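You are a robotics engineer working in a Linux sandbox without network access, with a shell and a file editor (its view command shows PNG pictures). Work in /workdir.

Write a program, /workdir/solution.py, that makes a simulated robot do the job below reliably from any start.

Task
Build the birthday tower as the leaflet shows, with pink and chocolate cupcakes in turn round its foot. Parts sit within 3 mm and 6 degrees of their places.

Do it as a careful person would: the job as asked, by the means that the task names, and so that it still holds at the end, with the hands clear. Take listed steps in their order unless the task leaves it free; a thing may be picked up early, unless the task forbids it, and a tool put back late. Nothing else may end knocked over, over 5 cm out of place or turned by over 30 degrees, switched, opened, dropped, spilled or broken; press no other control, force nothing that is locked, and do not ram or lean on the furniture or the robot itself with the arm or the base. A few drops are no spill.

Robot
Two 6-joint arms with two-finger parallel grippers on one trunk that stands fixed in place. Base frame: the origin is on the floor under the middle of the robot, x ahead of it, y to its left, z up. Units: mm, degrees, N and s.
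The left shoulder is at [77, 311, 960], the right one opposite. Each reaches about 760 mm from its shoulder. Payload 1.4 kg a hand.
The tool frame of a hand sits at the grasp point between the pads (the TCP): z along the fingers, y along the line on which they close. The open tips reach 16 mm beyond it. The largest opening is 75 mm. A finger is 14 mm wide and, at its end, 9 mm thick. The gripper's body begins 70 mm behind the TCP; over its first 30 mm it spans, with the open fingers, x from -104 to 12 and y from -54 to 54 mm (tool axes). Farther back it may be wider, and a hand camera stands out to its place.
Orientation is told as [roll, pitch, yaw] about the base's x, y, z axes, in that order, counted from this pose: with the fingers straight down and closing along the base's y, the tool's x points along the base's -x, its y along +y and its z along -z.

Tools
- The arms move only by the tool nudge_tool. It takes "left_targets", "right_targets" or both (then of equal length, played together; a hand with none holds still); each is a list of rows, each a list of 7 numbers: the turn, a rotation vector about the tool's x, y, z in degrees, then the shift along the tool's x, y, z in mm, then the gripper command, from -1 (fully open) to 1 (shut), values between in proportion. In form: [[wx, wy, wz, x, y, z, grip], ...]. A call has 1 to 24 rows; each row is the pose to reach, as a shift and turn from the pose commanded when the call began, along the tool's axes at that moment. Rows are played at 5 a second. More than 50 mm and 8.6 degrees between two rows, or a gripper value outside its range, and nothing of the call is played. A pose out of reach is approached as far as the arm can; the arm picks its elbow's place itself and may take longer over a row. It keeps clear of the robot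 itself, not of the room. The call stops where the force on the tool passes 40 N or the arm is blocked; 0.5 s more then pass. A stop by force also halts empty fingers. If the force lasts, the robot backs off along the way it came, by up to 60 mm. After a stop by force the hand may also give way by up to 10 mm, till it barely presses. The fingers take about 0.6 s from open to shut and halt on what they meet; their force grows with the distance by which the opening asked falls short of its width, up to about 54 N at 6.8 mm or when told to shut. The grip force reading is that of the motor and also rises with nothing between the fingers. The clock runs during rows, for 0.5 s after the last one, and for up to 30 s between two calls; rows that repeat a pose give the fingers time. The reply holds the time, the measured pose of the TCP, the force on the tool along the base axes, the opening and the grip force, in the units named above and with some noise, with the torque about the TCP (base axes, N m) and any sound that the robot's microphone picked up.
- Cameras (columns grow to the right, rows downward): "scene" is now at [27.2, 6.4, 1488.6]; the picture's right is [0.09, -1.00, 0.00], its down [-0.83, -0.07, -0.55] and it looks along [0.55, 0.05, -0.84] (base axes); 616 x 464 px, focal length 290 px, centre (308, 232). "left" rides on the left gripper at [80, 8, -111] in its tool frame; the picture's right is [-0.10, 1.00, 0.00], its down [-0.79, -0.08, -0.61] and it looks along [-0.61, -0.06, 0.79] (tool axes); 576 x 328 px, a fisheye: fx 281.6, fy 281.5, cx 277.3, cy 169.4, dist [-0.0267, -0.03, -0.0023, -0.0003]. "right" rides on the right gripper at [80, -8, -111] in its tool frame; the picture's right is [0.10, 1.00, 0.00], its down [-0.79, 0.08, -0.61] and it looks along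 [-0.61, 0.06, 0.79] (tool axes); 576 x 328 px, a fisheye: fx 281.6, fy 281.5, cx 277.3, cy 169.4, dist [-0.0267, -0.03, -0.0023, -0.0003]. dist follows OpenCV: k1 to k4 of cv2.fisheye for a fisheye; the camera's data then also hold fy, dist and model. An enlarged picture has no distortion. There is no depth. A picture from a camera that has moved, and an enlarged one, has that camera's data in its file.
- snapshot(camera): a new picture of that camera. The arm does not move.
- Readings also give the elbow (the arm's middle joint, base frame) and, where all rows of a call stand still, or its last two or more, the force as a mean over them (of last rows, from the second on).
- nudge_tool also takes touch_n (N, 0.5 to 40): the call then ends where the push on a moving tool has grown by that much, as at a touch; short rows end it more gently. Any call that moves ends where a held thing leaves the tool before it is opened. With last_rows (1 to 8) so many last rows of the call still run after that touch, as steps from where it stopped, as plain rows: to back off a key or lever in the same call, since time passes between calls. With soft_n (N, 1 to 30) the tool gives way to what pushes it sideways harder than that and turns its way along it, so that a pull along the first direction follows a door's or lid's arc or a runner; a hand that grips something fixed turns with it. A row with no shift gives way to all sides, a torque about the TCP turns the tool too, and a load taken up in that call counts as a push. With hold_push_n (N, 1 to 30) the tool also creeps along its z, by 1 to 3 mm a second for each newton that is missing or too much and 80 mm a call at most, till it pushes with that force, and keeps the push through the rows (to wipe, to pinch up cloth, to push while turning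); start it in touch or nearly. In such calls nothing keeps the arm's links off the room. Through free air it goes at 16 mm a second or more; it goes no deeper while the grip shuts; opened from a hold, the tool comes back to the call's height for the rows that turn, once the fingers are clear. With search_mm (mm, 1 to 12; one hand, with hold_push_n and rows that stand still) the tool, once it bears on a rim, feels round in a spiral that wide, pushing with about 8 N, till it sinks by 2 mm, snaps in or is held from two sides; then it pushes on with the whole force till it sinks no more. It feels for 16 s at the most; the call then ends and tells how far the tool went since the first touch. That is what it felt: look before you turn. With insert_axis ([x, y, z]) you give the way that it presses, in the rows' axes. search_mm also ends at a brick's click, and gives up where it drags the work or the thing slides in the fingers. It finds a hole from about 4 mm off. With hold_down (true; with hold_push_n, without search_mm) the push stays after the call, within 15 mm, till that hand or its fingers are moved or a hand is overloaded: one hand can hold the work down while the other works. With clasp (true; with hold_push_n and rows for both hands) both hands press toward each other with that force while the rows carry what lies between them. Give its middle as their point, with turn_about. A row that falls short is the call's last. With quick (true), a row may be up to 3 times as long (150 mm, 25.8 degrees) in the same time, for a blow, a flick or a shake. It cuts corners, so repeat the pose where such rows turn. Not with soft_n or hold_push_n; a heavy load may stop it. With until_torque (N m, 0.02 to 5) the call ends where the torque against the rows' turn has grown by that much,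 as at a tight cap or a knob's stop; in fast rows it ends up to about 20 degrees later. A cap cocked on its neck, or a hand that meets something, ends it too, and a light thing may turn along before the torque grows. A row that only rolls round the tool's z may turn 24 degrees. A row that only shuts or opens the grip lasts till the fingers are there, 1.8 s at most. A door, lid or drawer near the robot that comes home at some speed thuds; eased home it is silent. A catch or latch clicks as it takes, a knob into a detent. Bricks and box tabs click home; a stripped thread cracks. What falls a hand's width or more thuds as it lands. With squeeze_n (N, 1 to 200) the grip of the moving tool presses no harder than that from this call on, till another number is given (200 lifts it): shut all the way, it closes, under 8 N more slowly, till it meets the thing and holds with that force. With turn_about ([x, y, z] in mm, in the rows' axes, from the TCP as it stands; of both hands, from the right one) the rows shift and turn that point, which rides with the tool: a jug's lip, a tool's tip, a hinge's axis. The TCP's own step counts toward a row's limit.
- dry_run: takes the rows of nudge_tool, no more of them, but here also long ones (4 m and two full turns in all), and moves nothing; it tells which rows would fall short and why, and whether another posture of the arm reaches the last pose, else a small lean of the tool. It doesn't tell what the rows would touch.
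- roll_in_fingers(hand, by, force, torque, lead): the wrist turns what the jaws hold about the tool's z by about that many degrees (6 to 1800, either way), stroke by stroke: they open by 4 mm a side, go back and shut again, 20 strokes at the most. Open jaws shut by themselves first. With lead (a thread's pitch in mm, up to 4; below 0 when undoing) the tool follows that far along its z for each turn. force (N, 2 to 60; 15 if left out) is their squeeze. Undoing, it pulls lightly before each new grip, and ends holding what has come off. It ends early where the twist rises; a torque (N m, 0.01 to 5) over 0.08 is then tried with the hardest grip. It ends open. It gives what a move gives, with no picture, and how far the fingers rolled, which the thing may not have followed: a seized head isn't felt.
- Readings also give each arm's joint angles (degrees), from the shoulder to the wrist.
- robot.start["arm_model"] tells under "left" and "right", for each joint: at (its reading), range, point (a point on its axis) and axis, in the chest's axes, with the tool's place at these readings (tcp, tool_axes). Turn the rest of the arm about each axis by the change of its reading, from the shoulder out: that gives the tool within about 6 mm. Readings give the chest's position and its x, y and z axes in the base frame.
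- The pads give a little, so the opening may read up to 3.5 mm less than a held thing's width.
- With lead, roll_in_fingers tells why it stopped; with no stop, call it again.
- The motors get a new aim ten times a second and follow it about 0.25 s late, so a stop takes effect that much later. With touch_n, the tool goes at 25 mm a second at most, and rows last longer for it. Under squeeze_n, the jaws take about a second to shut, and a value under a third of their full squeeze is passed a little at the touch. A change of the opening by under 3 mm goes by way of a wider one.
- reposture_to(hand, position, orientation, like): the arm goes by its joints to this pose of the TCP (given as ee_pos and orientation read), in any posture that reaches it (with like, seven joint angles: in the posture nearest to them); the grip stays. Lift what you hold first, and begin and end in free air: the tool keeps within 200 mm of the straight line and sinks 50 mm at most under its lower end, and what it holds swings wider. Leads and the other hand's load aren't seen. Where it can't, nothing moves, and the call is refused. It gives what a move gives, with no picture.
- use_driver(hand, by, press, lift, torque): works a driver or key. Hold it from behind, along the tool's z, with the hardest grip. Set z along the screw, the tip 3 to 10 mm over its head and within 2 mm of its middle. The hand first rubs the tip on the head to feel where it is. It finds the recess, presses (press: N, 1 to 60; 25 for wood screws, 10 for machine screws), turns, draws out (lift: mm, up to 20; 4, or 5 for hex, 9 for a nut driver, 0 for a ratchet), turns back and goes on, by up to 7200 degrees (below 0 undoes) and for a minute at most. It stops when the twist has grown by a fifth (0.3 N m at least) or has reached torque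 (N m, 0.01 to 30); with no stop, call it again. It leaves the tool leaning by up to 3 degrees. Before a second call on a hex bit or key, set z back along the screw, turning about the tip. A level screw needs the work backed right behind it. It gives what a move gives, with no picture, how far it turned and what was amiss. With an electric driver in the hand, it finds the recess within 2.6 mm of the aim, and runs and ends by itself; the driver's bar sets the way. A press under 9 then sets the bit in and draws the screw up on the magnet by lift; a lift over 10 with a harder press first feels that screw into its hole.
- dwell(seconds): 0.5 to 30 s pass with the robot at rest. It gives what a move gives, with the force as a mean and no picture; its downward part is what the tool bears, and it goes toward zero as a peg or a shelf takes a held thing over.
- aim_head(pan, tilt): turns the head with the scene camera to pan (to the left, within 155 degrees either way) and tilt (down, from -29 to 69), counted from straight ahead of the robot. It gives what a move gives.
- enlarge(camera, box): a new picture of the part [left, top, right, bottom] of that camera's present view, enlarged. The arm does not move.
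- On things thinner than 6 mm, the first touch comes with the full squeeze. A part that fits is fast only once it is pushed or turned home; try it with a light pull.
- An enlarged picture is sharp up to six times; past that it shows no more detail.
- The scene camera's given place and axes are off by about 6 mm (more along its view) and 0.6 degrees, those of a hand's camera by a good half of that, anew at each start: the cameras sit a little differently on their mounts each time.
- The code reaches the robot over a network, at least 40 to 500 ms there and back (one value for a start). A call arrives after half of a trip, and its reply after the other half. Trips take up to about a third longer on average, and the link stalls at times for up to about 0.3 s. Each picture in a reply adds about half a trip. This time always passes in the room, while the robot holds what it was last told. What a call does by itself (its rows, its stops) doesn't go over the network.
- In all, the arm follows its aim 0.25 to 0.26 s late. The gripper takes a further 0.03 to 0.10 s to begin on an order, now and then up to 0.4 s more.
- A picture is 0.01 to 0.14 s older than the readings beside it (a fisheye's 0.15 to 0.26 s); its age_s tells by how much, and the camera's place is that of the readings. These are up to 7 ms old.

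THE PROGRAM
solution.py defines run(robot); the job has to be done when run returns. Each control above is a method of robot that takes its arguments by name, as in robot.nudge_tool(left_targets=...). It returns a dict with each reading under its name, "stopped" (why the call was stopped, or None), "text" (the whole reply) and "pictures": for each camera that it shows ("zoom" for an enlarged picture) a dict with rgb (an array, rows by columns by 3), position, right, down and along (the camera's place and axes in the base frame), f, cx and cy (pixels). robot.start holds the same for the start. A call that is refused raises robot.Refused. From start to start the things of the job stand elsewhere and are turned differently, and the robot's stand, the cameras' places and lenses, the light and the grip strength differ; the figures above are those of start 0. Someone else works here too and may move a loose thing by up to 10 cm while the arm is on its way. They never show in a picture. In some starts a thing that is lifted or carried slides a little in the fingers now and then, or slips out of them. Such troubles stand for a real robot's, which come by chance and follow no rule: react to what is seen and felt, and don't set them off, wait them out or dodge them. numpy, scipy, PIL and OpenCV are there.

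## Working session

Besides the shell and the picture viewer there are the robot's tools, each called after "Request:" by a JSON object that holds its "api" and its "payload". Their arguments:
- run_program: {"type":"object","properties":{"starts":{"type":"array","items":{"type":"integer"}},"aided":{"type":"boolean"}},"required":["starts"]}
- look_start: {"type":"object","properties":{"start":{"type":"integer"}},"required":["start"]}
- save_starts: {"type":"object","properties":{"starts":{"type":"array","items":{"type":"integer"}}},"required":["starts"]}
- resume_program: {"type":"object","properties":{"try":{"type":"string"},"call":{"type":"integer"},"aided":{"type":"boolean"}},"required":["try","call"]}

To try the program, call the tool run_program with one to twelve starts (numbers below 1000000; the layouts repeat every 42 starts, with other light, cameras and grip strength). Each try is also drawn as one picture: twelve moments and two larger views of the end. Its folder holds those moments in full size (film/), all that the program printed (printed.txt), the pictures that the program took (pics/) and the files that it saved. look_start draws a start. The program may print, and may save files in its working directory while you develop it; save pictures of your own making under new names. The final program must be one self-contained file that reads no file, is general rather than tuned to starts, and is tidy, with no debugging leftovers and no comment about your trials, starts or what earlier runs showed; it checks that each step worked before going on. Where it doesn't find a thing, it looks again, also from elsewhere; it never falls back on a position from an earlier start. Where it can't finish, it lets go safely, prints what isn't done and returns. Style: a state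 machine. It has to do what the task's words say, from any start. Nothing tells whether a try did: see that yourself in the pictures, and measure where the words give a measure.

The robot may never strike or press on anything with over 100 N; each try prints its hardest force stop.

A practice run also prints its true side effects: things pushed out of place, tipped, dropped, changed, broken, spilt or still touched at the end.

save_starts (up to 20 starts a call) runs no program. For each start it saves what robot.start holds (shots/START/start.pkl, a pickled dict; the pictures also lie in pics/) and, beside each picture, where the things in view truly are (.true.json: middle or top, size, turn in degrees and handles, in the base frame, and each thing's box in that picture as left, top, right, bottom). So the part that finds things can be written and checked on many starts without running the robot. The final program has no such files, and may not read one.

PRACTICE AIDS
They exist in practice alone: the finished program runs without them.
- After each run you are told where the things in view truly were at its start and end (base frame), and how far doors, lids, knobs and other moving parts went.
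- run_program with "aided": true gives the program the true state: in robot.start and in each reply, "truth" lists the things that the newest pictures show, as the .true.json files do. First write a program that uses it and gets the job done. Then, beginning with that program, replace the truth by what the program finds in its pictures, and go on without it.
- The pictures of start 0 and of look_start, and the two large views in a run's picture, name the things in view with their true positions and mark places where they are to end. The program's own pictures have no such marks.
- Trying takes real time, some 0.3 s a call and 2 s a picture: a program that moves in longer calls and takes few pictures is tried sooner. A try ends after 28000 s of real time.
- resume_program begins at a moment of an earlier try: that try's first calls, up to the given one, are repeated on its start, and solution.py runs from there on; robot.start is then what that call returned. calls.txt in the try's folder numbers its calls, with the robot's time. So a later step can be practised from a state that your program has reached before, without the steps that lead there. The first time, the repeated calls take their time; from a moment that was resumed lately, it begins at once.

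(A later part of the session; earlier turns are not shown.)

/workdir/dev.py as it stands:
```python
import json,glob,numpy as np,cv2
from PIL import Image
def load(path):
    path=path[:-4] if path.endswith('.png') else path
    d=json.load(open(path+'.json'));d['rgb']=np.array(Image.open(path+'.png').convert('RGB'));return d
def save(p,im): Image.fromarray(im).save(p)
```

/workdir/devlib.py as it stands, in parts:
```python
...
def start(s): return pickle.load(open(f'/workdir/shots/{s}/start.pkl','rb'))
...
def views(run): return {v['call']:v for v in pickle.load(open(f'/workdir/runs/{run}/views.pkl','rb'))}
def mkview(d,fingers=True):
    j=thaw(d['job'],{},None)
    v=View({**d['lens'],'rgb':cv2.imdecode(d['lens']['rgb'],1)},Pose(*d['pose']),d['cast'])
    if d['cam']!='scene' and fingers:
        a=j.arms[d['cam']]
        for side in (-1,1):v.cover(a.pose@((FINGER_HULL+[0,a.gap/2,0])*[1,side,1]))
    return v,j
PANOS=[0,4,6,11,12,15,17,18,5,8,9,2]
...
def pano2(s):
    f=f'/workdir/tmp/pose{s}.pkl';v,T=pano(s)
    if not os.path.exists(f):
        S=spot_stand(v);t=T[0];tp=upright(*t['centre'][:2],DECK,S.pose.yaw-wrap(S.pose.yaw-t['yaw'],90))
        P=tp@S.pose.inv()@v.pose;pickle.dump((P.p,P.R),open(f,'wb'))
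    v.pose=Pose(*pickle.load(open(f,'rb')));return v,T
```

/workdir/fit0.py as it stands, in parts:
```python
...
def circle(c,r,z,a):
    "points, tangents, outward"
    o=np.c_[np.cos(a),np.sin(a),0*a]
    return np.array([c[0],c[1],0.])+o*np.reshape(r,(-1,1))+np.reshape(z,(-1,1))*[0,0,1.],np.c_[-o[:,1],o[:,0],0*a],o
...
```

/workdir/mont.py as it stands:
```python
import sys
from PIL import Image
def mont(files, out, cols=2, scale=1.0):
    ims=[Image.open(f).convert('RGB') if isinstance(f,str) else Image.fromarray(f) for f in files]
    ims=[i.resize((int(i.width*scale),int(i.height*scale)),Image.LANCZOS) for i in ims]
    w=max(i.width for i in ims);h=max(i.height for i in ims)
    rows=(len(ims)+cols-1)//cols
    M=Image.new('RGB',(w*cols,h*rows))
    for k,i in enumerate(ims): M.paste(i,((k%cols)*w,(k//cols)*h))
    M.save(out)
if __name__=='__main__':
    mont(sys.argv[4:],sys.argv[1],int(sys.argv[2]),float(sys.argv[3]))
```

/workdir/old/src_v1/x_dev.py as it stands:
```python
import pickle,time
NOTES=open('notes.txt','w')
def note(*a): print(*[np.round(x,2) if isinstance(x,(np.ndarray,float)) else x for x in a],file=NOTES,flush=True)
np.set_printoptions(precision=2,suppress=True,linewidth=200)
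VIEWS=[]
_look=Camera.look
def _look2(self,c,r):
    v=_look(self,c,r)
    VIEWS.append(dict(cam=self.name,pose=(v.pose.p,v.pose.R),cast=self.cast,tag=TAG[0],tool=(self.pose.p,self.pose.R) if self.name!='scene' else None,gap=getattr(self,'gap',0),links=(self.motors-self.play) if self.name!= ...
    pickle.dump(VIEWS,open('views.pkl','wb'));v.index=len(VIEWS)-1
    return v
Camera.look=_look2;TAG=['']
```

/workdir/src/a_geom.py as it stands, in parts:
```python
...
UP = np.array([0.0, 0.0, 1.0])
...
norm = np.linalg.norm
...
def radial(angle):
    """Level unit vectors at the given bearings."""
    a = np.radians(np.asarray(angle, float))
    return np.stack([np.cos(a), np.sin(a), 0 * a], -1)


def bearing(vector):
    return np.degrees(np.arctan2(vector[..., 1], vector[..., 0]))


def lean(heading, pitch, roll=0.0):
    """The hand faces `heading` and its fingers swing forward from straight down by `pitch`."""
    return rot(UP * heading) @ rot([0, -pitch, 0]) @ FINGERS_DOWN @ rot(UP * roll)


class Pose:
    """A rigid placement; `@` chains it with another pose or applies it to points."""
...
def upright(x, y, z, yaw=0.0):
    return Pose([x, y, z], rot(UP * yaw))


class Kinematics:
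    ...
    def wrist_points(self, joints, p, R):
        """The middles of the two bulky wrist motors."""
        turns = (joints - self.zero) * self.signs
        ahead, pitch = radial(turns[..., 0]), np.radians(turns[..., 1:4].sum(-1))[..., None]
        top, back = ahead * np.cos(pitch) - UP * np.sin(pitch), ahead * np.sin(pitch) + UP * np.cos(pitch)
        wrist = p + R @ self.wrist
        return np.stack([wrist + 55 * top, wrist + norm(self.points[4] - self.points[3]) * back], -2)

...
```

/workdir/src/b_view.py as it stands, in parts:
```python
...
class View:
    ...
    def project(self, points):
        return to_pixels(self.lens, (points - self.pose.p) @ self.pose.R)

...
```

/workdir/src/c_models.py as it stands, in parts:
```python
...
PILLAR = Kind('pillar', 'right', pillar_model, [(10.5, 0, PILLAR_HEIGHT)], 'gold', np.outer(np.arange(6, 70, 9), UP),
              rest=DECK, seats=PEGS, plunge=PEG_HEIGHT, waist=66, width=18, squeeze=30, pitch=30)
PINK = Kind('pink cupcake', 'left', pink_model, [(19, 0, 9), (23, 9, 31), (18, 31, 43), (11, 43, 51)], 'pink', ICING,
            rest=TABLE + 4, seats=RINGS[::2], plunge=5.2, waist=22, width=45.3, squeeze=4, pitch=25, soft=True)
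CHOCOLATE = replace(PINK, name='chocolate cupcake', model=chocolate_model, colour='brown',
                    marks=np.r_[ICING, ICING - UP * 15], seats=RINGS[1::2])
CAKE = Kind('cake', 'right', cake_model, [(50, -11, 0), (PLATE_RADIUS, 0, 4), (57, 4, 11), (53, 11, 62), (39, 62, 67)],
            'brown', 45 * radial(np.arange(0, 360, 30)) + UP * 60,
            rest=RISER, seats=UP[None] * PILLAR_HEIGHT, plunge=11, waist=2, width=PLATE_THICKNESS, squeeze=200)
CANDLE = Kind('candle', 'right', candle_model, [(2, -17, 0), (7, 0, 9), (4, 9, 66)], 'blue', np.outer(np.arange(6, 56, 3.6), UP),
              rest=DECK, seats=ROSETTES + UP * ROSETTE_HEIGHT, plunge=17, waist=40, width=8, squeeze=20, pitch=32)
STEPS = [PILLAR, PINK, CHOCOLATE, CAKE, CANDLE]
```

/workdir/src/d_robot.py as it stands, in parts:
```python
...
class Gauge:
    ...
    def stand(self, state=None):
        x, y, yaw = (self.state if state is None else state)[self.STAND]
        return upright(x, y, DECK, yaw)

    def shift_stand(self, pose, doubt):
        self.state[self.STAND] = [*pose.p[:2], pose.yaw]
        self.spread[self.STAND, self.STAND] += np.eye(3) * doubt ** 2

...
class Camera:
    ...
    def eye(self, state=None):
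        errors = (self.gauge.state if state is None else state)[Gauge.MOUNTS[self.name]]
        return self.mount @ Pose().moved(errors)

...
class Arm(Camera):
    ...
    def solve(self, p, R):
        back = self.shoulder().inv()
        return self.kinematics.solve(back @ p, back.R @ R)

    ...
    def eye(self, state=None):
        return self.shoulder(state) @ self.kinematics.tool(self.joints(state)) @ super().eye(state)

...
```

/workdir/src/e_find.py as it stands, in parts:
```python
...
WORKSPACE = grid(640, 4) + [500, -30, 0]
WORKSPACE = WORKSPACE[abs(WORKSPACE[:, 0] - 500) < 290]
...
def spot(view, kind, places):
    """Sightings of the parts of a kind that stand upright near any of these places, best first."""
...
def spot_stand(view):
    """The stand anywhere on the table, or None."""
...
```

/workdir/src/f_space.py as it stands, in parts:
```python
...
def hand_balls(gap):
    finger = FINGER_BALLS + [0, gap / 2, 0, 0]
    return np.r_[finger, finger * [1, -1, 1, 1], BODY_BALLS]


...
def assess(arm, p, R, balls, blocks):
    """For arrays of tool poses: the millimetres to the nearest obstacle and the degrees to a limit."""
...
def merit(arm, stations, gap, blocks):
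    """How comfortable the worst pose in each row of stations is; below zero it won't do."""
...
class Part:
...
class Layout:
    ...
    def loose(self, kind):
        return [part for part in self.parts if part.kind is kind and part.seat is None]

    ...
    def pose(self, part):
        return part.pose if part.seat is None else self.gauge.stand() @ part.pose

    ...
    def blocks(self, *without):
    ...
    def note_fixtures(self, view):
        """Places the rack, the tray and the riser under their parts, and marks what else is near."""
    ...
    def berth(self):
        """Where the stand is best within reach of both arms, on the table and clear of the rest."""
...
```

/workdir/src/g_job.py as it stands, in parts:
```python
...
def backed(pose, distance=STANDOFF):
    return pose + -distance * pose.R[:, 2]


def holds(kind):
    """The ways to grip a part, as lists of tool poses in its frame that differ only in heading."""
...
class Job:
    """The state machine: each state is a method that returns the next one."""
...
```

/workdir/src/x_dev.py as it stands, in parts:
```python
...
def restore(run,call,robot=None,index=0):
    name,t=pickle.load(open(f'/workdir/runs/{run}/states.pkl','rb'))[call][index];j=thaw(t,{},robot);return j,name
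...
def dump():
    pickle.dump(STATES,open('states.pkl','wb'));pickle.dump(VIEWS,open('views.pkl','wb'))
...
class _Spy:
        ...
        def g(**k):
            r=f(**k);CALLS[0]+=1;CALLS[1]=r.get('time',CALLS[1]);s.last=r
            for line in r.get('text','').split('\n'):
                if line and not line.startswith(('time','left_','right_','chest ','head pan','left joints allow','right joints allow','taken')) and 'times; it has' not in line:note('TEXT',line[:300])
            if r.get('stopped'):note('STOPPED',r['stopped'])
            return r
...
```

```bash
cd /workdir; grep -v settle runs/021_start2/notes.txt | head -90 | cut -c1-170; wc -l runs/021_start2/notes.txt; cat runs/021_start2/printed.txt
```

```text
325 0 STATE turn
325 0 turn [-69.3  69.3   0. ] -98.5 [444.03  29.94 762.  ] (0, 20) 6.34
328 548 stand left 0.84 [-2.07  0.57 -0.45  0.05  0.   -3.49]
331 554 ring gap 48.7
335 563 lag [-27.27   6.71   0.     0.     0.    -0.02]
337 565 stand left 0.95 [40.54  7.66  0.42 -0.05 -0.03 21.5 ]
337 565 STATE choose
337 565 plan chocolate cupcake [526.24 291.48 744.  ] 1 6.39 25.0
337 565 STATE fetch
340 572 part 0.9 [2.21 1.32 0.75 0.05 0.04 2.16]
344 579 gap 39.2 [ 3.51  0.82  1.42 -0.1  -0.98  0.49]
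345 581 STATE carry
346 585 STATE insert
347 585 held 1.0 [-0.63 -0.13  0.3   0.2   1.15 -0.13] 39.2
347 585 in hand [ 0.05 -0.17  0.3   0.6   1.01  0.04]
347 585 stand left 0.96 [ 0.02 -1.51  0.08 -0.06 -0.08 -0.15]
347 585 seat [-2.62  2.92 16.34] 1.65
350 590 insert [ 0.04 -0.37 -0.02] [ 0.11  0.13 -0.18]
351 590 held 0.77 [-0.25  0.03  0.39 -0.01  0.93 -0.03] 39.2
351 590 in hand [ 0.06  0.03 -0.04  0.62  0.69  0.04]
351 590 stand left 0.92 [ 0.29 -0.76  0.78 -0.06 -0.1  -0.13]
351 590 seat [-0.54 -0.12 -0.83] 0.79
351 590 STATE release
355 594 placed 0.85 [ 0.63 -0.53  0.08  0.29  0.28  0.  ]
355 594 STATE choose
355 594 cake -0.56 6.22 (-2.799839182079893, 120) -0.8
355 594 cake -0.49 8.0 (-2.4600470045135125, 85) -0.49
355 594 cake -1.53 7.6 (-2.4600470045135125, 85) -0.49
355 594 cake -1.22 8.0 (-2.4600470045135125, 85) -0.49
355 594 STATE turn
355 594 turn [-69.3 -69.3   0. ] -82.73 [444.03  29.94 762.  ] (0, 20) 6.34
358 600 stand left 0.85 [-0.77 -1.49  0.18 -0.17 -0.07 -0.11]
361 606 ring gap 48.9
364 614 lag [-13.09  -7.48   0.     0.     0.    -0.63]
366 616 stand left 0.99 [29.71 21.63 -0.18  0.02  0.03 22.12]
366 616 STATE choose
366 616 cake -0.55 7.84 (-2.7376995430870465, 120) -0.55
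366 616 cake -0.5 4.68 (-2.4835398764741967, 85) -0.55
366 616 cake -1.53 8.0 (-2.4835398764741967, 85) -0.55
366 616 cake -1.22 8.0 (-2.4835398764741967, 85) -0.55
366 616 STATE turn
366 616 turn [-69.3 -69.3   0. ] -21.47 [444.03  29.94 762.  ] (0, 20) 6.34
369 620 stand left 0.93 [-0.25 -0.28  0.33  0.03  0.08 -0.22]
372 626 ring gap 48.8
375 630 lag [-11.79  -4.84   0.     0.     0.    -2.91]
377 632 stand left 0.98 [28.28 20.41  0.12  0.04 -0.01 21.13]
377 632 STATE choose
377 632 cake -0.54 7.9 (-2.7133349328910583, 120) -0.54
377 632 cake -0.5 5.55 (-2.4891737456229635, 85) -0.54
377 632 cake -1.53 8.0 (-2.4891737456229635, 85) -0.54
377 632 cake -1.22 8.0 (-2.4891737456229635, 85) -0.54
377 632 STATE turn
377 632 turn [-69.3 -69.3   0. ] -18.18 [444.03  29.94 762.  ] (0, 20) 6.34
380 637 stand left 0.93 [-0.62 -0.13  0.35 -0.05  0.03 -0.19]
384 645 ring gap 48.7
387 649 lag [-8.43  2.52  0.    0.    0.   -2.16]
389 652 stand left 0.97 [23.45 15.41  0.14  0.02  0.09 16.39]
389 652 STATE choose
389 652 cake -0.54 8.0 (-2.7217832108192397, 120) -0.54
389 652 cake -0.5 7.15 (-2.4941242465754954, 85) -0.54
389 652 cake -1.53 8.0 (-2.4941242465754954, 85) -0.54
389 652 cake -1.22 8.0 (-2.4941242465754954, 85) -0.54
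389 652 STATE turn
389 652 turn [-69.3 -69.3   0. ] -14.24 [444.03  29.94 762.  ] (0, 20) 6.34
392 656 stand left 0.93 [-0.18 -1.02  0.06  0.07  0.04 -0.22]
395 661 ring gap 49.1
398 666 lag [2.68 0.64 0.   0.   0.   0.95]
400 668 stand left 0.97 [12.29 17.2  -0.08 -0.    0.12 11.76]
400 668 STATE choose
400 668 cake -0.54 7.62 (-2.6863830039060588, 120) -0.54
400 668 cake -0.5 7.13 (-2.493380446020126, 85) -0.54
400 668 cake -1.52 8.0 (-2.493380446020126, 85) -0.54
400 668 cake -1.21 8.0 (-2.493380446020126, 85) -0.54
400 668 STATE turn
400 668 turn [-69.3 -69.3   0. ] -12.72 [444.03  29.94 762.  ] (0, 20) 6.34
403 672 stand left 0.94 [-0.48 -0.11  0.5  -0.04  0.02 -0.07]
406 678 ring gap 48.6
409 682 lag [0.49 5.42 0.   0.   0.   1.69]
411 684 stand left 0.98 [14.68 12.96 -0.17 -0.02  0.12 10.9 ]
411 684 STATE choose
411 684 cake -0.54 7.55 (-2.688244786921956, 120) -0.54
411 684 cake -0.5 7.18 (-2.49448792480365, 85) -0.54
411 684 cake -1.52 8.0 (-2.49448792480365, 85) -0.54
411 684 cake -1.21 8.0 (-2.49448792480365, 85) -0.54
411 684 STATE turn
411 684 turn [-69.3 -69.3   0. ] -12.6 [444.03  29.94 762.  ] (0, 20) 6.34
414 688 stand left 0.95 [-0.84 -0.52  0.17  0.08 -0.02 -0.17]
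417 694 ring gap 48.7
420 699 lag [2.68 1.8  0.   0.   0.   0.94]
422 701 stand left 0.98 [12.3  16.54 -0.15 -0.01  0.13 11.38]
906 runs/021_start2/notes.txt
```

View /workdir/runs/021_start2/film.png

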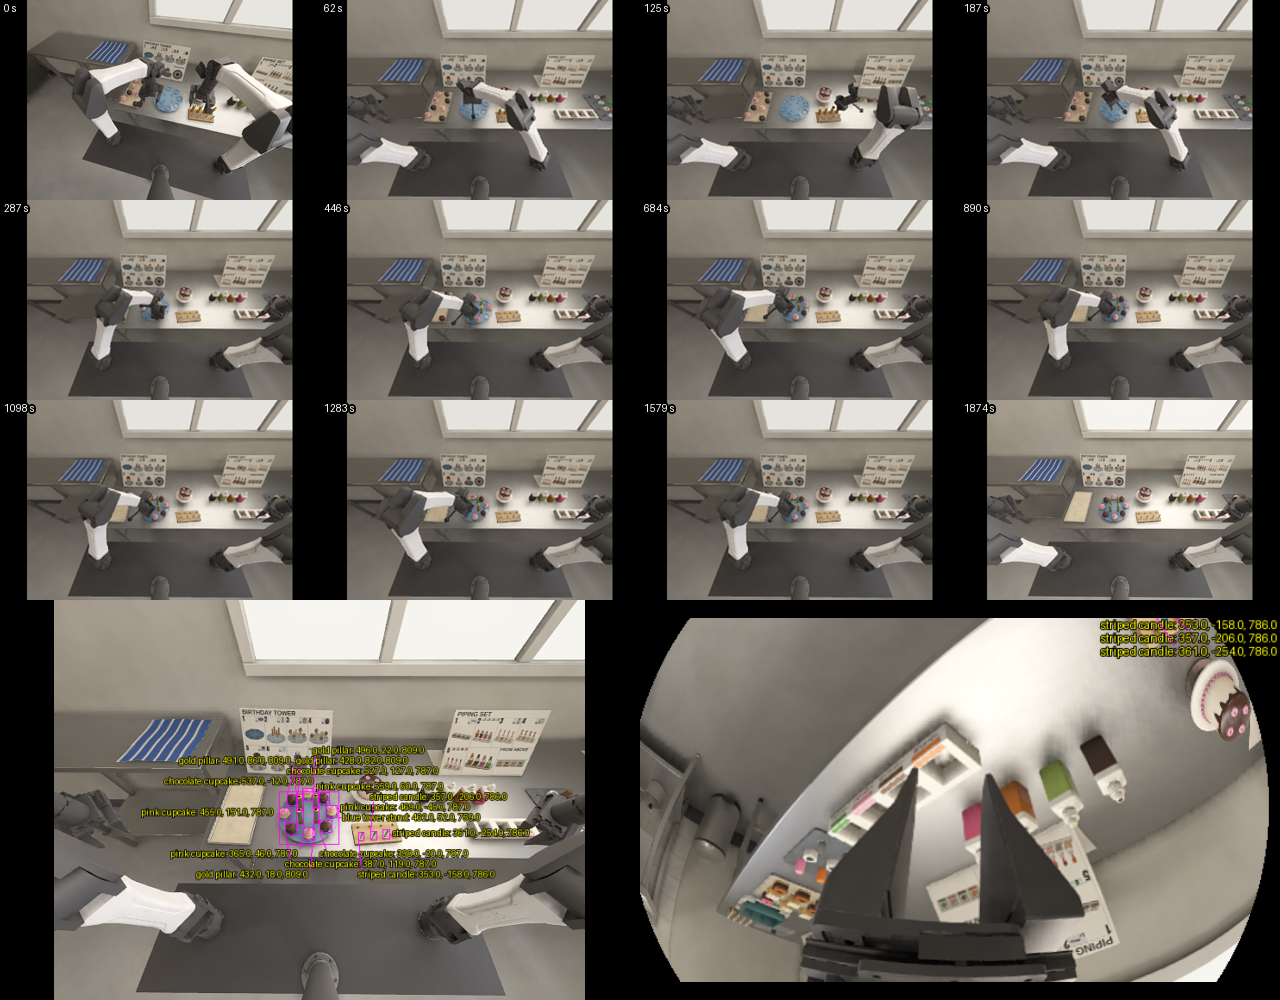

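```bash
cd /workdir; export OMP_NUM_THREADS=1; grep -n STATE runs/021_start2/notes.txt | tail -8; cat > t1.py <<'E'
from devlib import *
S=pickle.load(open('runs/021_start2/states.pkl','rb'));c=max(S)
j,n=restore('021_start2',c,None,-1);print(c,n)
L=j.layout;arm=j.arms['right'];part=L.loose(CAKE)[0];print(part.pose.p,part.pose.yaw,j.gauge.stand().p,j.gauge.stand().yaw)
B=L.blocks(part)
for fi,f in enumerate(holds(CAKE)[:2]):
  for h in f:
    t=part.pose@h;q,room=arm.solve(t.p,t.R)
    if room>0:
        cl=[assess(arm,t.p[None],t.R[None],hand_balls(18),[b])[0][0] for b in B];k=np.argmin(cl)
        hb=hand_balls(18);per=[assess(arm,t.p[None],t.R[None],hb[i:i+1],[B[k]])[0][0] for i in range(len(hb))]
        print(fi,round(bearing(t.R[:,2])),q.round(),room.round(),np.round(cl[k],1),np.round(B[k])[[0,1,6,7,8]],hb[np.argmin(per)],round(max(per),1))
E
python t1.py
```

```text
873:1188 1824 STATE turn
880:1200 1841 STATE choose
886:1200 1841 STATE fetch
890:1206 1853 STATE carry
891:1207 1858 STATE insert
902:1213 1864 STATE release
904:1217 1869 STATE choose
905:1217 1869 STATE finish
1217 finish
[ 565.63 -217.39  785.  ] 66.83524094155963 [459.42  49.95 762.  ] -87.13482168037051
0 67 [-12.  92.  53. -55.  11.  90.] 9.0 6.6 [ 524. -455.   10.  740.  900.] [ 4.5 12.  13.5  3. ] 6.6
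0 72 [-11.  98.  41. -49.   7.  91.] 5.0 7.0 [   0.    0. 2000.    0.  740.] [-92. -28. -74.  12.] 7.0
0 32 [-13.  76. 100. -85.  45.  90.] 3.0 7.0 [   0.    0. 2000.    0.  740.] [-92. -28. -74.  12.] 8.0
0 37 [-13.  77.  95. -81.  40.  90.] 7.0 6.3 [ 524. -455.   10.  740.  900.] [ 4.5 12.  13.5  3. ] 6.3
0 42 [-14.  79.  89. -78.  35.  90.] 10.0 -3.6 [ 524. -455.   10.  740.  900.] [ 4.5 12.  13.5  3. ] -3.6
0 47 [-13.  81.  83. -74.  30.  90.] 14.0 -7.5 [ 538. -455.   10.  740.  900.] [ 4.5 12.  13.5  3. ] -7.5
0 52 [-13.  83.  77. -69.  25.  90.] 19.0 -9.8 [ 552. -455.   10.  740.  900.] [ 4.5 12.  13.5  3. ] -9.8
0 57 [-13.  86.  70. -65.  20.  90.] 18.0 -10.2 [ 566. -455.   10.  740.  900.] [ 4.5 12.  13.5  3. ] -10.2
0 62 [-12.  89.  62. -60.  16.  90.] 14.0 -4.3 [ 566. -455.   10.  740.  900.] [ 4.5 12.  13.5  3. ] -4.3
1 67 [-15.  90.  58. -58.   8.  90.] 6.0 -26.4 [ 566. -455.   10.  740.  900.] [ 4.5 12.  13.5  3. ] -26.4
1 72 [-15.  95.  47. -52.   3.  91.] 1.0 -19.7 [ 538. -455.   10.  740.  900.] [ 4.5 12.  13.5  3. ] -19.7
1 37 [-17.  75. 102. -87.  36.  90.] 1.0 -8.6 [ 409. -300.    4.  762.  778.] [  88.    0. -122.   23.] 61.3
1 42 [-17.  77.  97. -83.  31.  90.] 5.0 -5.4 [ 524. -455.   10.  740.  900.] [ 4.5 12.  13.5  3. ] -5.4
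1 47 [-17.  79.  90. -78.  26.  90.] 10.0 -24.5 [ 524. -455.   10.  740.  900.] [ 4.5 12.  13.5  3. ] -24.5
1 52 [-17.  81.  84. -74.  21.  90.] 14.0 -36.6 [ 524. -455.   10.  740.  900.] [ 4.5 12.  13.5  3. ] -36.6
1 57 [-17.  83.  76. -69.  16.  90.] 14.0 -37.5 [ 552. -455.   10.  740.  900.] [ 4.5 12.  13.5  3. ] -37.5
1 62 [-16.  86.  68. -64.  12.  90.] 10.0 -40.4 [ 566. -455.   10.  740.  900.] [ 4.5 12.  13.5  3. ] -40.4
```

```bash
cd /workdir; export OMP_NUM_THREADS=1; cat > t1.py <<'E'
from devlib import *
V=views('020_start2');c=[c for c in V if V[c]['tag']=='pano'][-1];v,_=mkview(V[c])
j,n=restore('021_start2',1217,None,-1)
L=j.layout;arm=j.arms['right'];part=L.loose(CAKE)[0];v.pose=j.scene.eye()
im=v.lens['rgb'].copy()
for b in L.fixtures['clutter']:
    cv2.circle(im,tuple(v.project(np.array([b[0],b[1],745.])).astype(int).tolist()),3,(255,0,0),-1)
for h in holds(CAKE)[0]:
    t=part.pose@h
    if round(bearing(t.R[:,2])) in(37,67):
        q=arm.solve(t.p,t.R)[0];hb=hand_balls(18);C=np.r_[t@hb[:,:3],arm.kinematics.wrist_points(q,t.p,t.R)];rr=np.r_[hb[:,3],38,40]
        print(C[-2:])
        for p,r in zip(C,rr):
            cv2.polylines(im,[v.project(p*[1,1,0]+UP*750+r*radial(np.arange(0,360,20))).astype(np.int32)],True,(0,255,0) if bearing(t.R[:,2])<50 else (0,0,255),1)
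cv2.imwrite('tmp/a.png',im[:,700:,::-1])
E
python t1.py
```

```text
[[ 603.07 -414.2   842.01]
 [ 530.21 -399.14  787.52]]
[[ 500.1  -406.48  842.01]
 [ 427.36 -389.17  788.03]]
```

View /workdir/tmp/a.png

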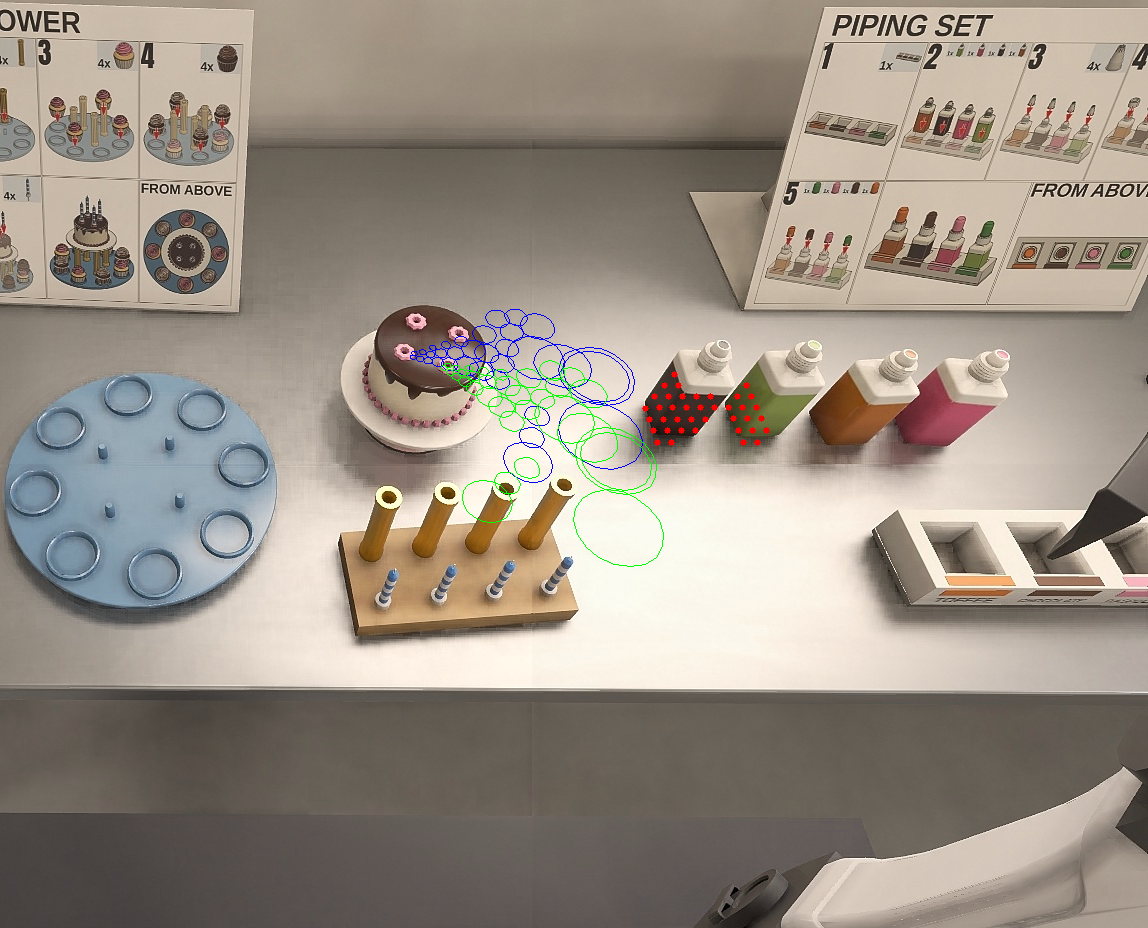

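```bash
cd /workdir; export OMP_NUM_THREADS=1; cat >> devlib.py <<'E'
class _R:
    def __init__(s,st):s.start=st
def fakejob(s):
    f=f'/workdir/tmp/job{s}.pkl'
    v,T=pano2(s);j=Job(_R(start(s)));L=j.layout
    if not os.path.exists(f):
        S=spot_stand(v);P={k.name:[(x.pose.p,x.pose.yaw) for x in spot(v,k,WORKSPACE+UP*k.rest) if norm((x.pose.p-S.pose.p)[:2])>127][:len(k.seats)] for k in STEPS}
        pickle.dump(((S.pose.p,S.pose.yaw),P),open(f,'wb'))
    S,P=pickle.load(open(f,'rb'));j.gauge.shift_stand(upright(*S[0],S[1]),1)
    for k in STEPS:L.parts+=[Part(k,upright(*p[:2],k.rest,y)) for p,y in P[k.name]]
    L.note_fixtures(v);j.berth=L.berth();return j,v
E
cat > t1.py <<'E'
from devlib import *
for s in PANOS:
    j,v=fakejob(s);L=j.layout;arm=j.arms['right'];part=L.loose(CAKE)[0]
    j.gauge.shift_stand(upright(*j.berth),1)
    for k in (PILLAR,PINK,CHOCOLATE):
        for i,p in enumerate(L.loose(k)):p.seat=i;p.pose=Pose(k.seats[i])
    B=L.blocks(part);cl=np.array(L.fixtures['clutter']).reshape(-1,9)
    print(s,'cake',part.pose.p[:2].round(),'rack',np.round(L.fixtures['rack'][0][:2]),round(bearing(np.array(L.fixtures['rack'][0][2:4]))),'berth',j.berth[:2].round(),'bottle',cl[cl[:,1].argmax(),:2].round() if len(cl) else None)
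    H=np.arange(-30,125,5)
    for roll in (90,-90):
      for c in ((67.5,0,0),(67,0,20),(64,0,30),(52,0,52),(0,0,75)):
        T=[Pose(part.pose.p+UP*2,lean(h,90,roll))@Pose(-np.array(c)) for h in H]
        w=merit(arm,[[t] for t in T],18,B)+2
        T=[Pose(j.berth+UP*97,lean(h,90,roll))@Pose(-np.array(c)) for h in H]
        w2=merit(arm,[[t] for t in T],14,B)+2
        if w.max()>4:print('   ',roll,c,'pick',H[w>4],'place',H[w2>4][[0,-1]] if (w2>4).any() else None)
E
python t1.py
```

```text
0 cake [ 637. -292.] rack [ 429. -286.] 15 berth [473.   4.] bottle [ 595. -502.]
4 cake [ 598. -240.] rack [ 428. -240.] -4 berth [488.  16.] bottle [ 598. -450.]
    90 (67.5, 0, 0) pick [40] place [65 95]
    90 (0, 0, 75) pick [55] place [85 90]
6 cake [ 558. -286.] rack [ 373. -297.] -6 berth [441.  -1.] bottle [ 446. -384.]
    90 (67.5, 0, 0) pick [30 35] place [65 95]
11 cake [ 631. -248.] rack [ 434. -296.] -8 berth [493.  -2.] bottle [ 603. -500.]
    90 (67.5, 0, 0) pick [40 45 50] place [70 95]
    90 (67, 0, 20) pick [40] place [70 95]
12 cake [ 657. -281.] rack [ 443. -279.] -25 berth [475.   3.] bottle [ 601. -505.]
    90 (67.5, 0, 0) pick [20 25 30] place [60 95]
    90 (67, 0, 20) pick [20 25 30] place [85 95]
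    90 (64, 0, 30) pick [20 25] place [85 95]
    90 (52, 0, 52) pick [25] place None
    90 (0, 0, 75) pick [50] place None
15 cake [ 544. -269.] rack [ 351. -290.] 0 berth [439.   2.] bottle [ 544. -507.]
    90 (67.5, 0, 0) pick [35 40 45] place [65 95]
    90 (67, 0, 20) pick [40 45] place [70 95]
    90 (64, 0, 30) pick [40 45] place [70 95]
17 cake [ 577. -238.] rack [ 402. -293.] -2 berth [460.  -2.] bottle [ 591. -504.]
    90 (67.5, 0, 0) pick [50 55 60 65] place [65 95]
    90 (67, 0, 20) pick [50 55] place [70 95]
    90 (64, 0, 30) pick [50 55] place [70 95]
18 cake [ 602. -336.] rack [ 382. -327.] -9 berth [437. -12.] bottle [ 546. -560.]
    90 (67.5, 0, 0) pick [25 30] place [65 95]
    90 (67, 0, 20) pick [20 25] place [70 95]
    90 (64, 0, 30) pick [20 25] place [75 90]
    -90 (67.5, 0, 0) pick [-30 -25] place [-20  10]
5 cake [ 565. -205.] rack [ 382. -255.] -16 berth [435.   1.] bottle [ 537. -457.]
    90 (67.5, 0, 0) pick [40 45 50 60 65 70] place [70 95]
    90 (67, 0, 20) pick [40] place [70 95]
8 cake [ 648. -353.] rack [ 471. -321.] 4 berth [529. -43.] bottle [ 648. -563.]
    90 (0, 0, 75) pick [50] place None
9 cake [ 651. -365.] rack [ 488. -325.] 12 berth [543.   0.] bottle [ 637. -561.]
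    90 (0, 0, 75) pick [35 40 45] place [-25  85]
2 cake [ 570. -214.] rack [ 383. -227.] 5 berth [447.  33.] bottle [ 528. -452.]
    90 (67.5, 0, 0) pick [35 70] place [ 60 100]
```

```bash
cd /workdir; export OMP_NUM_THREADS=1; cat > t1.py <<'E'
from devlib import *
for s in (0,8,9,6):
    j,v=fakejob(s);L=j.layout;arm=j.arms['right'];part=L.loose(CAKE)[0]
    if s==0:print(arm.kinematics.limits.T,arm.kinematics.wrist,arm.kinematics.points)
    L.parts=[p for p in L.parts if p.kind is CANDLE];B=L.blocks()
    print(s,part.pose.p)
    for c in ((67.5,0,0),(0,0,75)):
      for h in range(0,70,10):
        t=Pose(part.pose.p+UP*2,lean(h,90,90))@Pose(-np.array(c));q,room=arm.solve(t.p,t.R)
        cl=[assess(arm,t.p[None],t.R[None],hand_balls(18),[b])[0][0] for b in B];k=np.argmin(cl)
        hb=hand_balls(18);per=[assess(arm,t.p[None],t.R[None],hb[i:i+1],[B[k]])[0][0] for i in range(len(hb))]
        print('  ',c,h,q.round(),room.round(),np.round(cl[k],1),np.round(B[k])[[0,1,6,8]],hb[np.argmin(per)] if max(per)>min(per) else 'wrist')
E
python t1.py
```

```text
[[-148.  -88.    2.  -88.    2. -118.]
 [ 173.  118.  175.   88.  178.  118.]] [ -44.      0.05 -166.38] [[  60.   -300.1   919.  ]
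 [  80.05 -300.1   959.9 ]
 [  79.92 -300.1  1223.93]
 [ 325.01 -300.1  1283.97]
 [ 324.95 -300.1  1209.97]
 [ 324.95 -300.1  1209.97]]
0 [ 637.09 -292.22  785.  ]
   (67.5, 0, 0) 0 [-14.  75. 102. -87.  76.  90.] 1.0 -12.8 [ 429. -286.    0.  762.] wrist
   (67.5, 0, 0) 10 [-17.  77.  93. -80.  63.  90.] 8.0 -9.7 [ 429. -286.    0.  762.] wrist
   (67.5, 0, 0) 20 [-19.  80.  82. -73.  51.  90.] 15.0 2.5 [ 595. -502.   10.  900.] [-88.   0. -98.  18.]
   (67.5, 0, 0) 30 [-19.  85.  69. -64.  41.  90.] 24.0 -0.8 [ 623. -502.   10.  900.] [-88.   0. -98.  18.]
   (67.5, 0, 0) 40 [-19.  93.  50. -53.  31.  90.] 21.0 -25.6 [ 595. -502.   10.  900.] wrist
   (67.5, 0, 0) 50 [-19. 109.  14. -33.  21.  90.] -21.0 -35.3 [ 609. -502.   10.  900.] wrist
   (67.5, 0, 0) 60 [-18. 108.  14. -32.  12.  90.] -47.0 -20.4 [ 637. -516.   10.  900.] wrist
   (0, 0, 75) 0 [ -6.  73. 123. 254.  84.  90.] -166.0 -13.4 [ 435. -210.    4.  778.] [  88.    0. -122.   23.]
   (0, 0, 75) 10 [-13.  73. 119. 258.  67.  90.] -170.0 -14.8 [ 424. -362.    4.  828.] [ -44.    0. -166.   33.]
   (0, 0, 75) 20 [-18.  73. 112. 265.  52.  90.] -177.0 -6.7 [ 429. -286.    0.  762.] [  0. -28. -74.  12.]
   (0, 0, 75) 30 [-21.  75. 103. -88.  39.  90.] 0.0 -15.7 [ 411. -316.    4.  828.] [  88.    0. -122.   23.]
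   (0, 0, 75) 40 [-23.  78.  91. -79.  27.  90.] 9.0 -14.6 [ 424. -362.    4.  828.] [  88.    0. -122.   23.]
   (0, 0, 75) 50 [-24.  83.  76. -69.  16.  90.] 14.0 -7.0 [ 595. -502.   10.  900.] [-88.   0. -98.  18.]
   (0, 0, 75) 60 [-24.  90.  57. -57.   6.  90.] 4.0 -14.0 [ 595. -502.   10.  900.] [ -44.    0. -132.   29.]
8 [ 647.66 -353.04  785.  ]
   (67.5, 0, 0) 0 [-21.  77.  93. -80.  69.  90.] 8.0 -4.6 [ 471. -321.    0.  762.] wrist
   (67.5, 0, 0) 10 [-23.  80.  83. -73.  57.  90.] 15.0 2.6 [ 471. -321.    0.  762.] [  88.    0. -122.   23.]
   (67.5, 0, 0) 20 [-25.  85.  70. -65.  45.  90.] 23.0 2.7 [ 471. -321.    0.  762.] [  88.    0. -122.   23.]
   (67.5, 0, 0) 30 [-25.  92.  51. -54.  35.  90.] 22.0 -0.7 [ 648. -563.   10.  900.] [-88.   0. -98.  18.]
   (67.5, 0, 0) 40 [-25. 109.  14. -33.  25.  90.] -20.0 0.1 [ 676. -563.   10.  900.] [-88.   0. -98.  18.]
   (67.5, 0, 0) 50 [-24. 108.  14. -32.  16.  90.] -46.0 -23.9 [ 648. -563.   10.  900.] wrist
   (67.5, 0, 0) 60 [-23. 107.  14. -31.   7.  90.] -72.0 -37.7 [ 662. -563.   10.  900.] wrist
   (0, 0, 75) 0 [-16.  73. 118. 259.  74.  90.] -171.0 -22.7 [ 451. -395.    4.  828.] [ -44.    0. -132.   29.]
   (0, 0, 75) 10 [-21.  73. 112. 265.  59.  90.] -177.0 -21.0 [ 444. -299.    4.  828.] [  88.    0. -122.   23.]
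   (0, 0, 75) 20 [-25.  75. 104. -88.  45.  90.] -0.0 -12.0 [ 471. -321.    0.  762.] [  0. -28. -74.  12.]
   (0, 0, 75) 30 [-28.  77.  93. -80.  32.  90.] 8.0 -10.4 [ 451. -395.    4.  828.] [  58.    0. -120.   12.]
   (0, 0, 75) 40 [-29.  82.  79. -70.  21.  90.] 18.0 -6.6 [ 451. -395.    4.  828.] [  88.    0. -122.   23.]
   (0, 0, 75) 50 [-30.  89.  60. -59.  10.  90.] 8.0 7.0 [   0.    0. 2000.  740.] [-92. -28. -74.  12.]
   (0, 0, 75) 60 [-29. 106.  21. -37.   1.  90.] -9.0 -8.8 [ 648. -563.   10.  900.] [-88.   0. -98.  18.]
9 [ 650.63 -364.92  785.  ]
   (67.5, 0, 0) 0 [-23.  78.  91. -79.  67.  90.] 9.0 -11.6 [ 517. -343.    4.  778.] [  88.    0. -122.   23.]
   (67.5, 0, 0) 10 [-25.  81.  80. -71.  55.  90.] 17.0 -2.1 [ 527. -390.    4.  778.] [  58.    0. -120.   12.]
   (67.5, 0, 0) 20 [-26.  86.  66. -62.  44.  90.] 26.0 -14.0 [ 527. -390.    4.  778.] [  88.    0. -122.   23.]
   (67.5, 0, 0) 30 [-26.  95.  46. -51.  34.  90.] 16.0 -13.9 [ 637. -561.   10.  900.] [-88.   0. -98.  18.]
   (67.5, 0, 0) 40 [-26. 109.  14. -33.  24.  90.] -26.0 -13.8 [ 679. -561.   10.  900.] [-88.   0. -98.  18.]
   (67.5, 0, 0) 50 [-25. 108.  14. -32.  15.  90.] -52.0 -39.9 [ 637. -561.   10.  900.] wrist
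   (67.5, 0, 0) 60 [-24. 107.  14. -31.   6.  90.] -79.0 -44.2 [ 665. -561.   10.  900.] wrist
   (0, 0, 75) 0 [-17.  73. 117. 261.  73.  90.] -173.0 -21.9 [ 479. -400.    4.  828.] [ -44.    0. -104.   29.]
   (0, 0, 75) 10 [-23.  73. 110. 266.  57.  90.] -178.0 -12.0 [ 488. -325.    0.  762.] [-23. -28. -74.  12.]
   (0, 0, 75) 20 [-26.  75. 102. -87.  44.  90.] 1.0 -12.0 [ 488. -325.    0.  762.] [  0. -28. -74.  12.]
   (0, 0, 75) 30 [-29.  78.  90. -78.  31.  90.] 10.0 1.7 [ 488. -325.    0.  762.] [ -5.  -21.5 -40.   12.5]
   (0, 0, 75) 40 [-30.  83.  75. -68.  20.  90.] 18.0 7.0 [   0.    0. 2000.  740.] [-92. -28. -74.  12.]
   (0, 0, 75) 50 [-31.  91.  55. -56.   9.  90.] 7.0 2.6 [ 637. -561.   10.  900.] [-88.   0. -98.  18.]
   (0, 0, 75) 60 [-30. 105.  14. 151.   0. -90.] -148.0 -46.0 [   0.    0. 2000.  740.] wrist
6 [ 557.57 -285.95  785.  ]
   (67.5, 0, 0) 0 [-16.  73. 121. 256.  74.  90.] -168.0 -23.3 [ 446. -384.   10.  900.] [ -44.    0. -104.   29.]
   (67.5, 0, 0) 10 [-19.  73. 114. 263.  61.  90.] -175.0 -14.3 [ 373. -297.    0.  762.] wrist
   (67.5, 0, 0) 20 [-21.  74. 106. 270.  49.  90.] -182.0 -5.5 [ 373. -297.    0.  762.] wrist
   (67.5, 0, 0) 30 [-22.  76.  96. -83.  38.  90.] 5.0 5.3 [ 373. -297.    0.  762.] wrist
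   (67.5, 0, 0) 40 [-22.  80.  85. -75.  28.  90.] 13.0 2.7 [ 446. -384.   10.  900.] [  88.    0. -122.   23.]
   (67.5, 0, 0) 50 [-21.  84.  72. -66.  19.  90.] 17.0 -22.0 [ 544. -510.   10.  900.] wrist
   (67.5, 0, 0) 60 [-20.  90.  56. -56.  10.  90.] 8.0 -23.7 [ 572. -510.   10.  900.] wrist
   (0, 0, 75) 0 [ -7.  76. 139. 235.  83.  90.] -147.0 -20.0 [ 345. -318.    4.  828.] [ -44.    0. -132.   29.]
   (0, 0, 75) 10 [-15.  75. 135. 240.  65.  90.] -152.0 -23.6 [ 340. -366.    4.  828.] [ -44.    0. -166.   33.]
   (0, 0, 75) 20 [-21.  73. 130. 247.  49.  90.] -159.0 -18.7 [ 351. -270.    4.  828.] [  88.    0. -122.   23.]
   (0, 0, 75) 30 [-25.  73. 122. 256.  35.  90.] -168.0 -16.9 [ 345. -318.    4.  828.] [  88.    0. -122.   23.]
   (0, 0, 75) 40 [-27.  73. 112. 265.  23.  90.] -177.0 -18.9 [ 446. -384.   10.  900.] [  0. -28. -74.  12.]
   (0, 0, 75) 50 [-28.  75. 101. -86.  12.  90.] 2.0 0.6 [ 340. -366.    4.  828.] [  88.    0. -122.   23.]
   (0, 0, 75) 60 [-28.  79.  88. -77.   2.  90.] 0.0 2.4 [ 544. -510.   10.  900.] [-88.   0. -98.  18.]
```

```bash
cd /workdir; export OMP_NUM_THREADS=1; cat > t1.py <<'E'
from devlib import *
def rng(H,w):
    m=w>4;return ','.join(f'{g[0]}..{g[-1]}' for g in np.split(H[m],np.flatnonzero(np.diff(H[m])>5)+1) if len(g)) or '-'
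for s in PANOS:
    j,v=fakejob(s);L=j.layout;arm=j.arms['right'];part=L.loose(CAKE)[0]
    j.gauge.shift_stand(upright(*j.berth),1)
    for k in (PILLAR,PINK,CHOCOLATE):
        for i,p in enumerate(L.loose(k)):p.seat=i;p.pose=Pose(k.seats[i])
    B=L.blocks(part)
    print(s,'cake',part.pose.p[:2].round(),'berth',j.berth[:2].round())
    H=np.arange(-60,125,5)
    for roll in (90,-90):
      for c,back in (((67.5,0,0),65),((64,0,30),40)):
        out=[]
        for dip in (0,10,15,20,25,30):
            T=[Pose(Pose(part.pose.p+UP*2,lean(h,90,roll))@-np.array(c),lean(h,90-dip,roll)) for h in H]
            out.append(rng(H,merit(arm,[[t,backed(t,back)] for t in T],18+dip,B)+2))
        T=[Pose(j.berth+UP*97,lean(h,90,roll))@Pose(-np.array(c)) for h in H]
        w2=merit(arm,[[t] for t in T],14,B)+2
        print('   ',roll,c,'pick',' | '.join(out),'  place',rng(H,w2))
E
python t1.py
```

```text
0 cake [ 637. -292.] berth [473.   4.]
    90 (67.5, 0, 0) pick - | 15..15 | 10..20 | -5..15 | -35..-35,-25..15 | -35..-35,-25..15   place 65..95
    90 (64, 0, 30) pick - | 5..20 | 0..20 | 0..20 | -5..15 | -25..15   place 70..95
    -90 (67.5, 0, 0) pick - | - | -30..-30,-10..-5 | -40..5,20..20,30..30 | -40..35 | -40..35   place -25..20
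    -90 (64, 0, 30) pick - | - | -10..-10 | -45..-30,-15..0 | -45..-25,-15..30 | -40..35   place -20..10
4 cake [ 598. -240.] berth [488.  16.]
    90 (67.5, 0, 0) pick - | - | 25..25 | -5..-5,5..25 | -10..25 | -25..25   place 65..95
    90 (64, 0, 30) pick - | - | - | 25..30 | 0..30 | -20..25   place 70..95
    -90 (67.5, 0, 0) pick - | - | - | - | - | -40..-40   place -25..25
    -90 (64, 0, 30) pick - | - | - | - | - | -   place -20..15
6 cake [ 558. -286.] berth [441.  -1.]
    90 (67.5, 0, 0) pick - | 30..30 | 25..30 | 25..30 | - | -   place 65..95
    90 (64, 0, 30) pick - | - | - | - | - | -   place 70..95
    -90 (67.5, 0, 0) pick - | - | - | -55..-55,5..5 | -55..-50,-35..-35,-20..-20,0..15 | -55..-35,-20..-15,0..20   place -20..15
    -90 (64, 0, 30) pick - | - | - | - | -55..-55,5..5 | -55..-40,5..15   place -15..5
11 cake [ 631. -248.] berth [493.  -2.]
    90 (67.5, 0, 0) pick - | 20..35 | 20..35 | -10..-5,5..35 | -30..35 | -30..40   place 70..95
    90 (64, 0, 30) pick - | 25..35 | 25..35 | 15..35 | -10..35 | -25..35   place 70..90
    -90 (67.5, 0, 0) pick - | - | - | - | 35..35 | -35..-35,30..35   place -25..20
    -90 (64, 0, 30) pick - | - | - | - | - | 20..30   place -25..15
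12 cake [ 657. -281.] berth [475.   3.]
    90 (67.5, 0, 0) pick - | 0..20 | 0..20 | -30..-25,-15..20 | -35..20 | -30..20   place 60..60,85..95
    90 (64, 0, 30) pick - | 5..20 | 5..20 | -5..20 | -30..20 | -30..20   place 85..95
    -90 (67.5, 0, 0) pick - | - | -25..-25 | -35..-20,-5..0 | -35..20,35..35 | -35..20,35..35   place -25..20
    -90 (64, 0, 30) pick - | - | -5..-5 | -40..-40,-25..-25,-5..-5 | -40..-20,-10..0 | -35..20   place -20..10
15 cake [ 544. -269.] berth [439.   2.]
    90 (67.5, 0, 0) pick - | 25..35 | 15..35 | 10..35 | -30..35 | -30..35   place 65..95
    90 (64, 0, 30) pick - | 25..40 | 20..40 | 5..35 | -10..35 | -20..35   place 70..95
    -90 (67.5, 0, 0) pick - | - | - | - | -55..-55,15..30,40..40 | -55..-40,15..30   place -20..15
    -90 (64, 0, 30) pick - | - | - | - | 10..10 | -55..-55,10..30   place -15..5
17 cake [ 577. -238.] berth [460.  -2.]
    90 (67.5, 0, 0) pick - | 30..45 | 25..45 | 15..45 | -20..45 | -20..45   place 65..95
    90 (64, 0, 30) pick - | 35..50 | 35..45 | 25..45 | 0..45 | -20..45   place 70..95
    -90 (67.5, 0, 0) pick - | - | - | - | - | 30..30   place -25..15
    -90 (64, 0, 30) pick - | - | - | - | - | 20..25   place -20..10
18 cake [ 602. -336.] berth [437. -12.]
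    90 (67.5, 0, 0) pick - | 5..20 | 5..20 | -40..-35,-20..-20,-5..20 | -40..20 | -35..20   place 65..95
    90 (64, 0, 30) pick - | 10..20 | 10..20 | 0..20 | -40..20 | -35..20   place 75..90
    -90 (67.5, 0, 0) pick - | -55..-55,-15..-15 | -55..-50,-35..-10 | -55..-5,15..35 | -55..30 | -50..30   place -20..10
    -90 (64, 0, 30) pick - | -55..-55,-15..-15 | -55..-55,-35..-35,-20..-15 | -55..-5 | -55..30 | -55..30   place -15..5
5 cake [ 565. -205.] berth [435.   1.]
    90 (67.5, 0, 0) pick - | 25..35 | 20..35 | 10..35 | -20..35 | -20..40   place 70..95
    90 (64, 0, 30) pick - | 30..35 | 25..35 | 20..35 | -5..35 | -20..35   place 75..95
    -90 (67.5, 0, 0) pick - | - | - | - | - | -   place -20..10
    -90 (64, 0, 30) pick - | - | - | - | - | -   place -15..5
8 cake [ 648. -353.] berth [529. -43.]
    90 (67.5, 0, 0) pick - | - | -5..-5 | -10..25 | -15..25 | -25..25   place 40..40,65..90
    90 (64, 0, 30) pick - | - | 30..30 | -5..-5,30..30 | -10..30 | -20..25   place 70..85
    -90 (67.5, 0, 0) pick - | - | - | -45..-35,-25..-20 | -45..15 | -40..25   place -30..20
    -90 (64, 0, 30) pick - | - | - | -40..-40,-25..-25 | -45..-35,-25..-20,-10..0 | -45..15   place -30..10
9 cake [ 651. -365.] berth [543.   0.]
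    90 (67.5, 0, 0) pick - | - | - | -10..-5,10..10 | -15..15 | -15..15   place -35..-35,30..80
    90 (64, 0, 30) pick - | - | - | - | -5..15 | -5..15   place 40..45,70..85
    -90 (67.5, 0, 0) pick - | - | -45..-35 | -45..-20 | -45..10 | -40..20   place -20..30
    -90 (64, 0, 30) pick - | - | -50..-35 | -50..-35 | -50..-5 | -45..15   place -20..20
2 cake [ 570. -214.] berth [447.  33.]
    90 (67.5, 0, 0) pick - | 25..25 | 15..25 | 0..25 | -20..25 | -20..30   place 60..100
    90 (64, 0, 30) pick - | 25..30 | 25..30 | 5..30 | 0..30 | -20..30   place 70..95
    -90 (67.5, 0, 0) pick - | - | - | - | 25..30,40..40 | -40..-40,25..30,40..40   place -20..20
    -90 (64, 0, 30) pick - | - | - | - | - | 20..25   place -15..15
```

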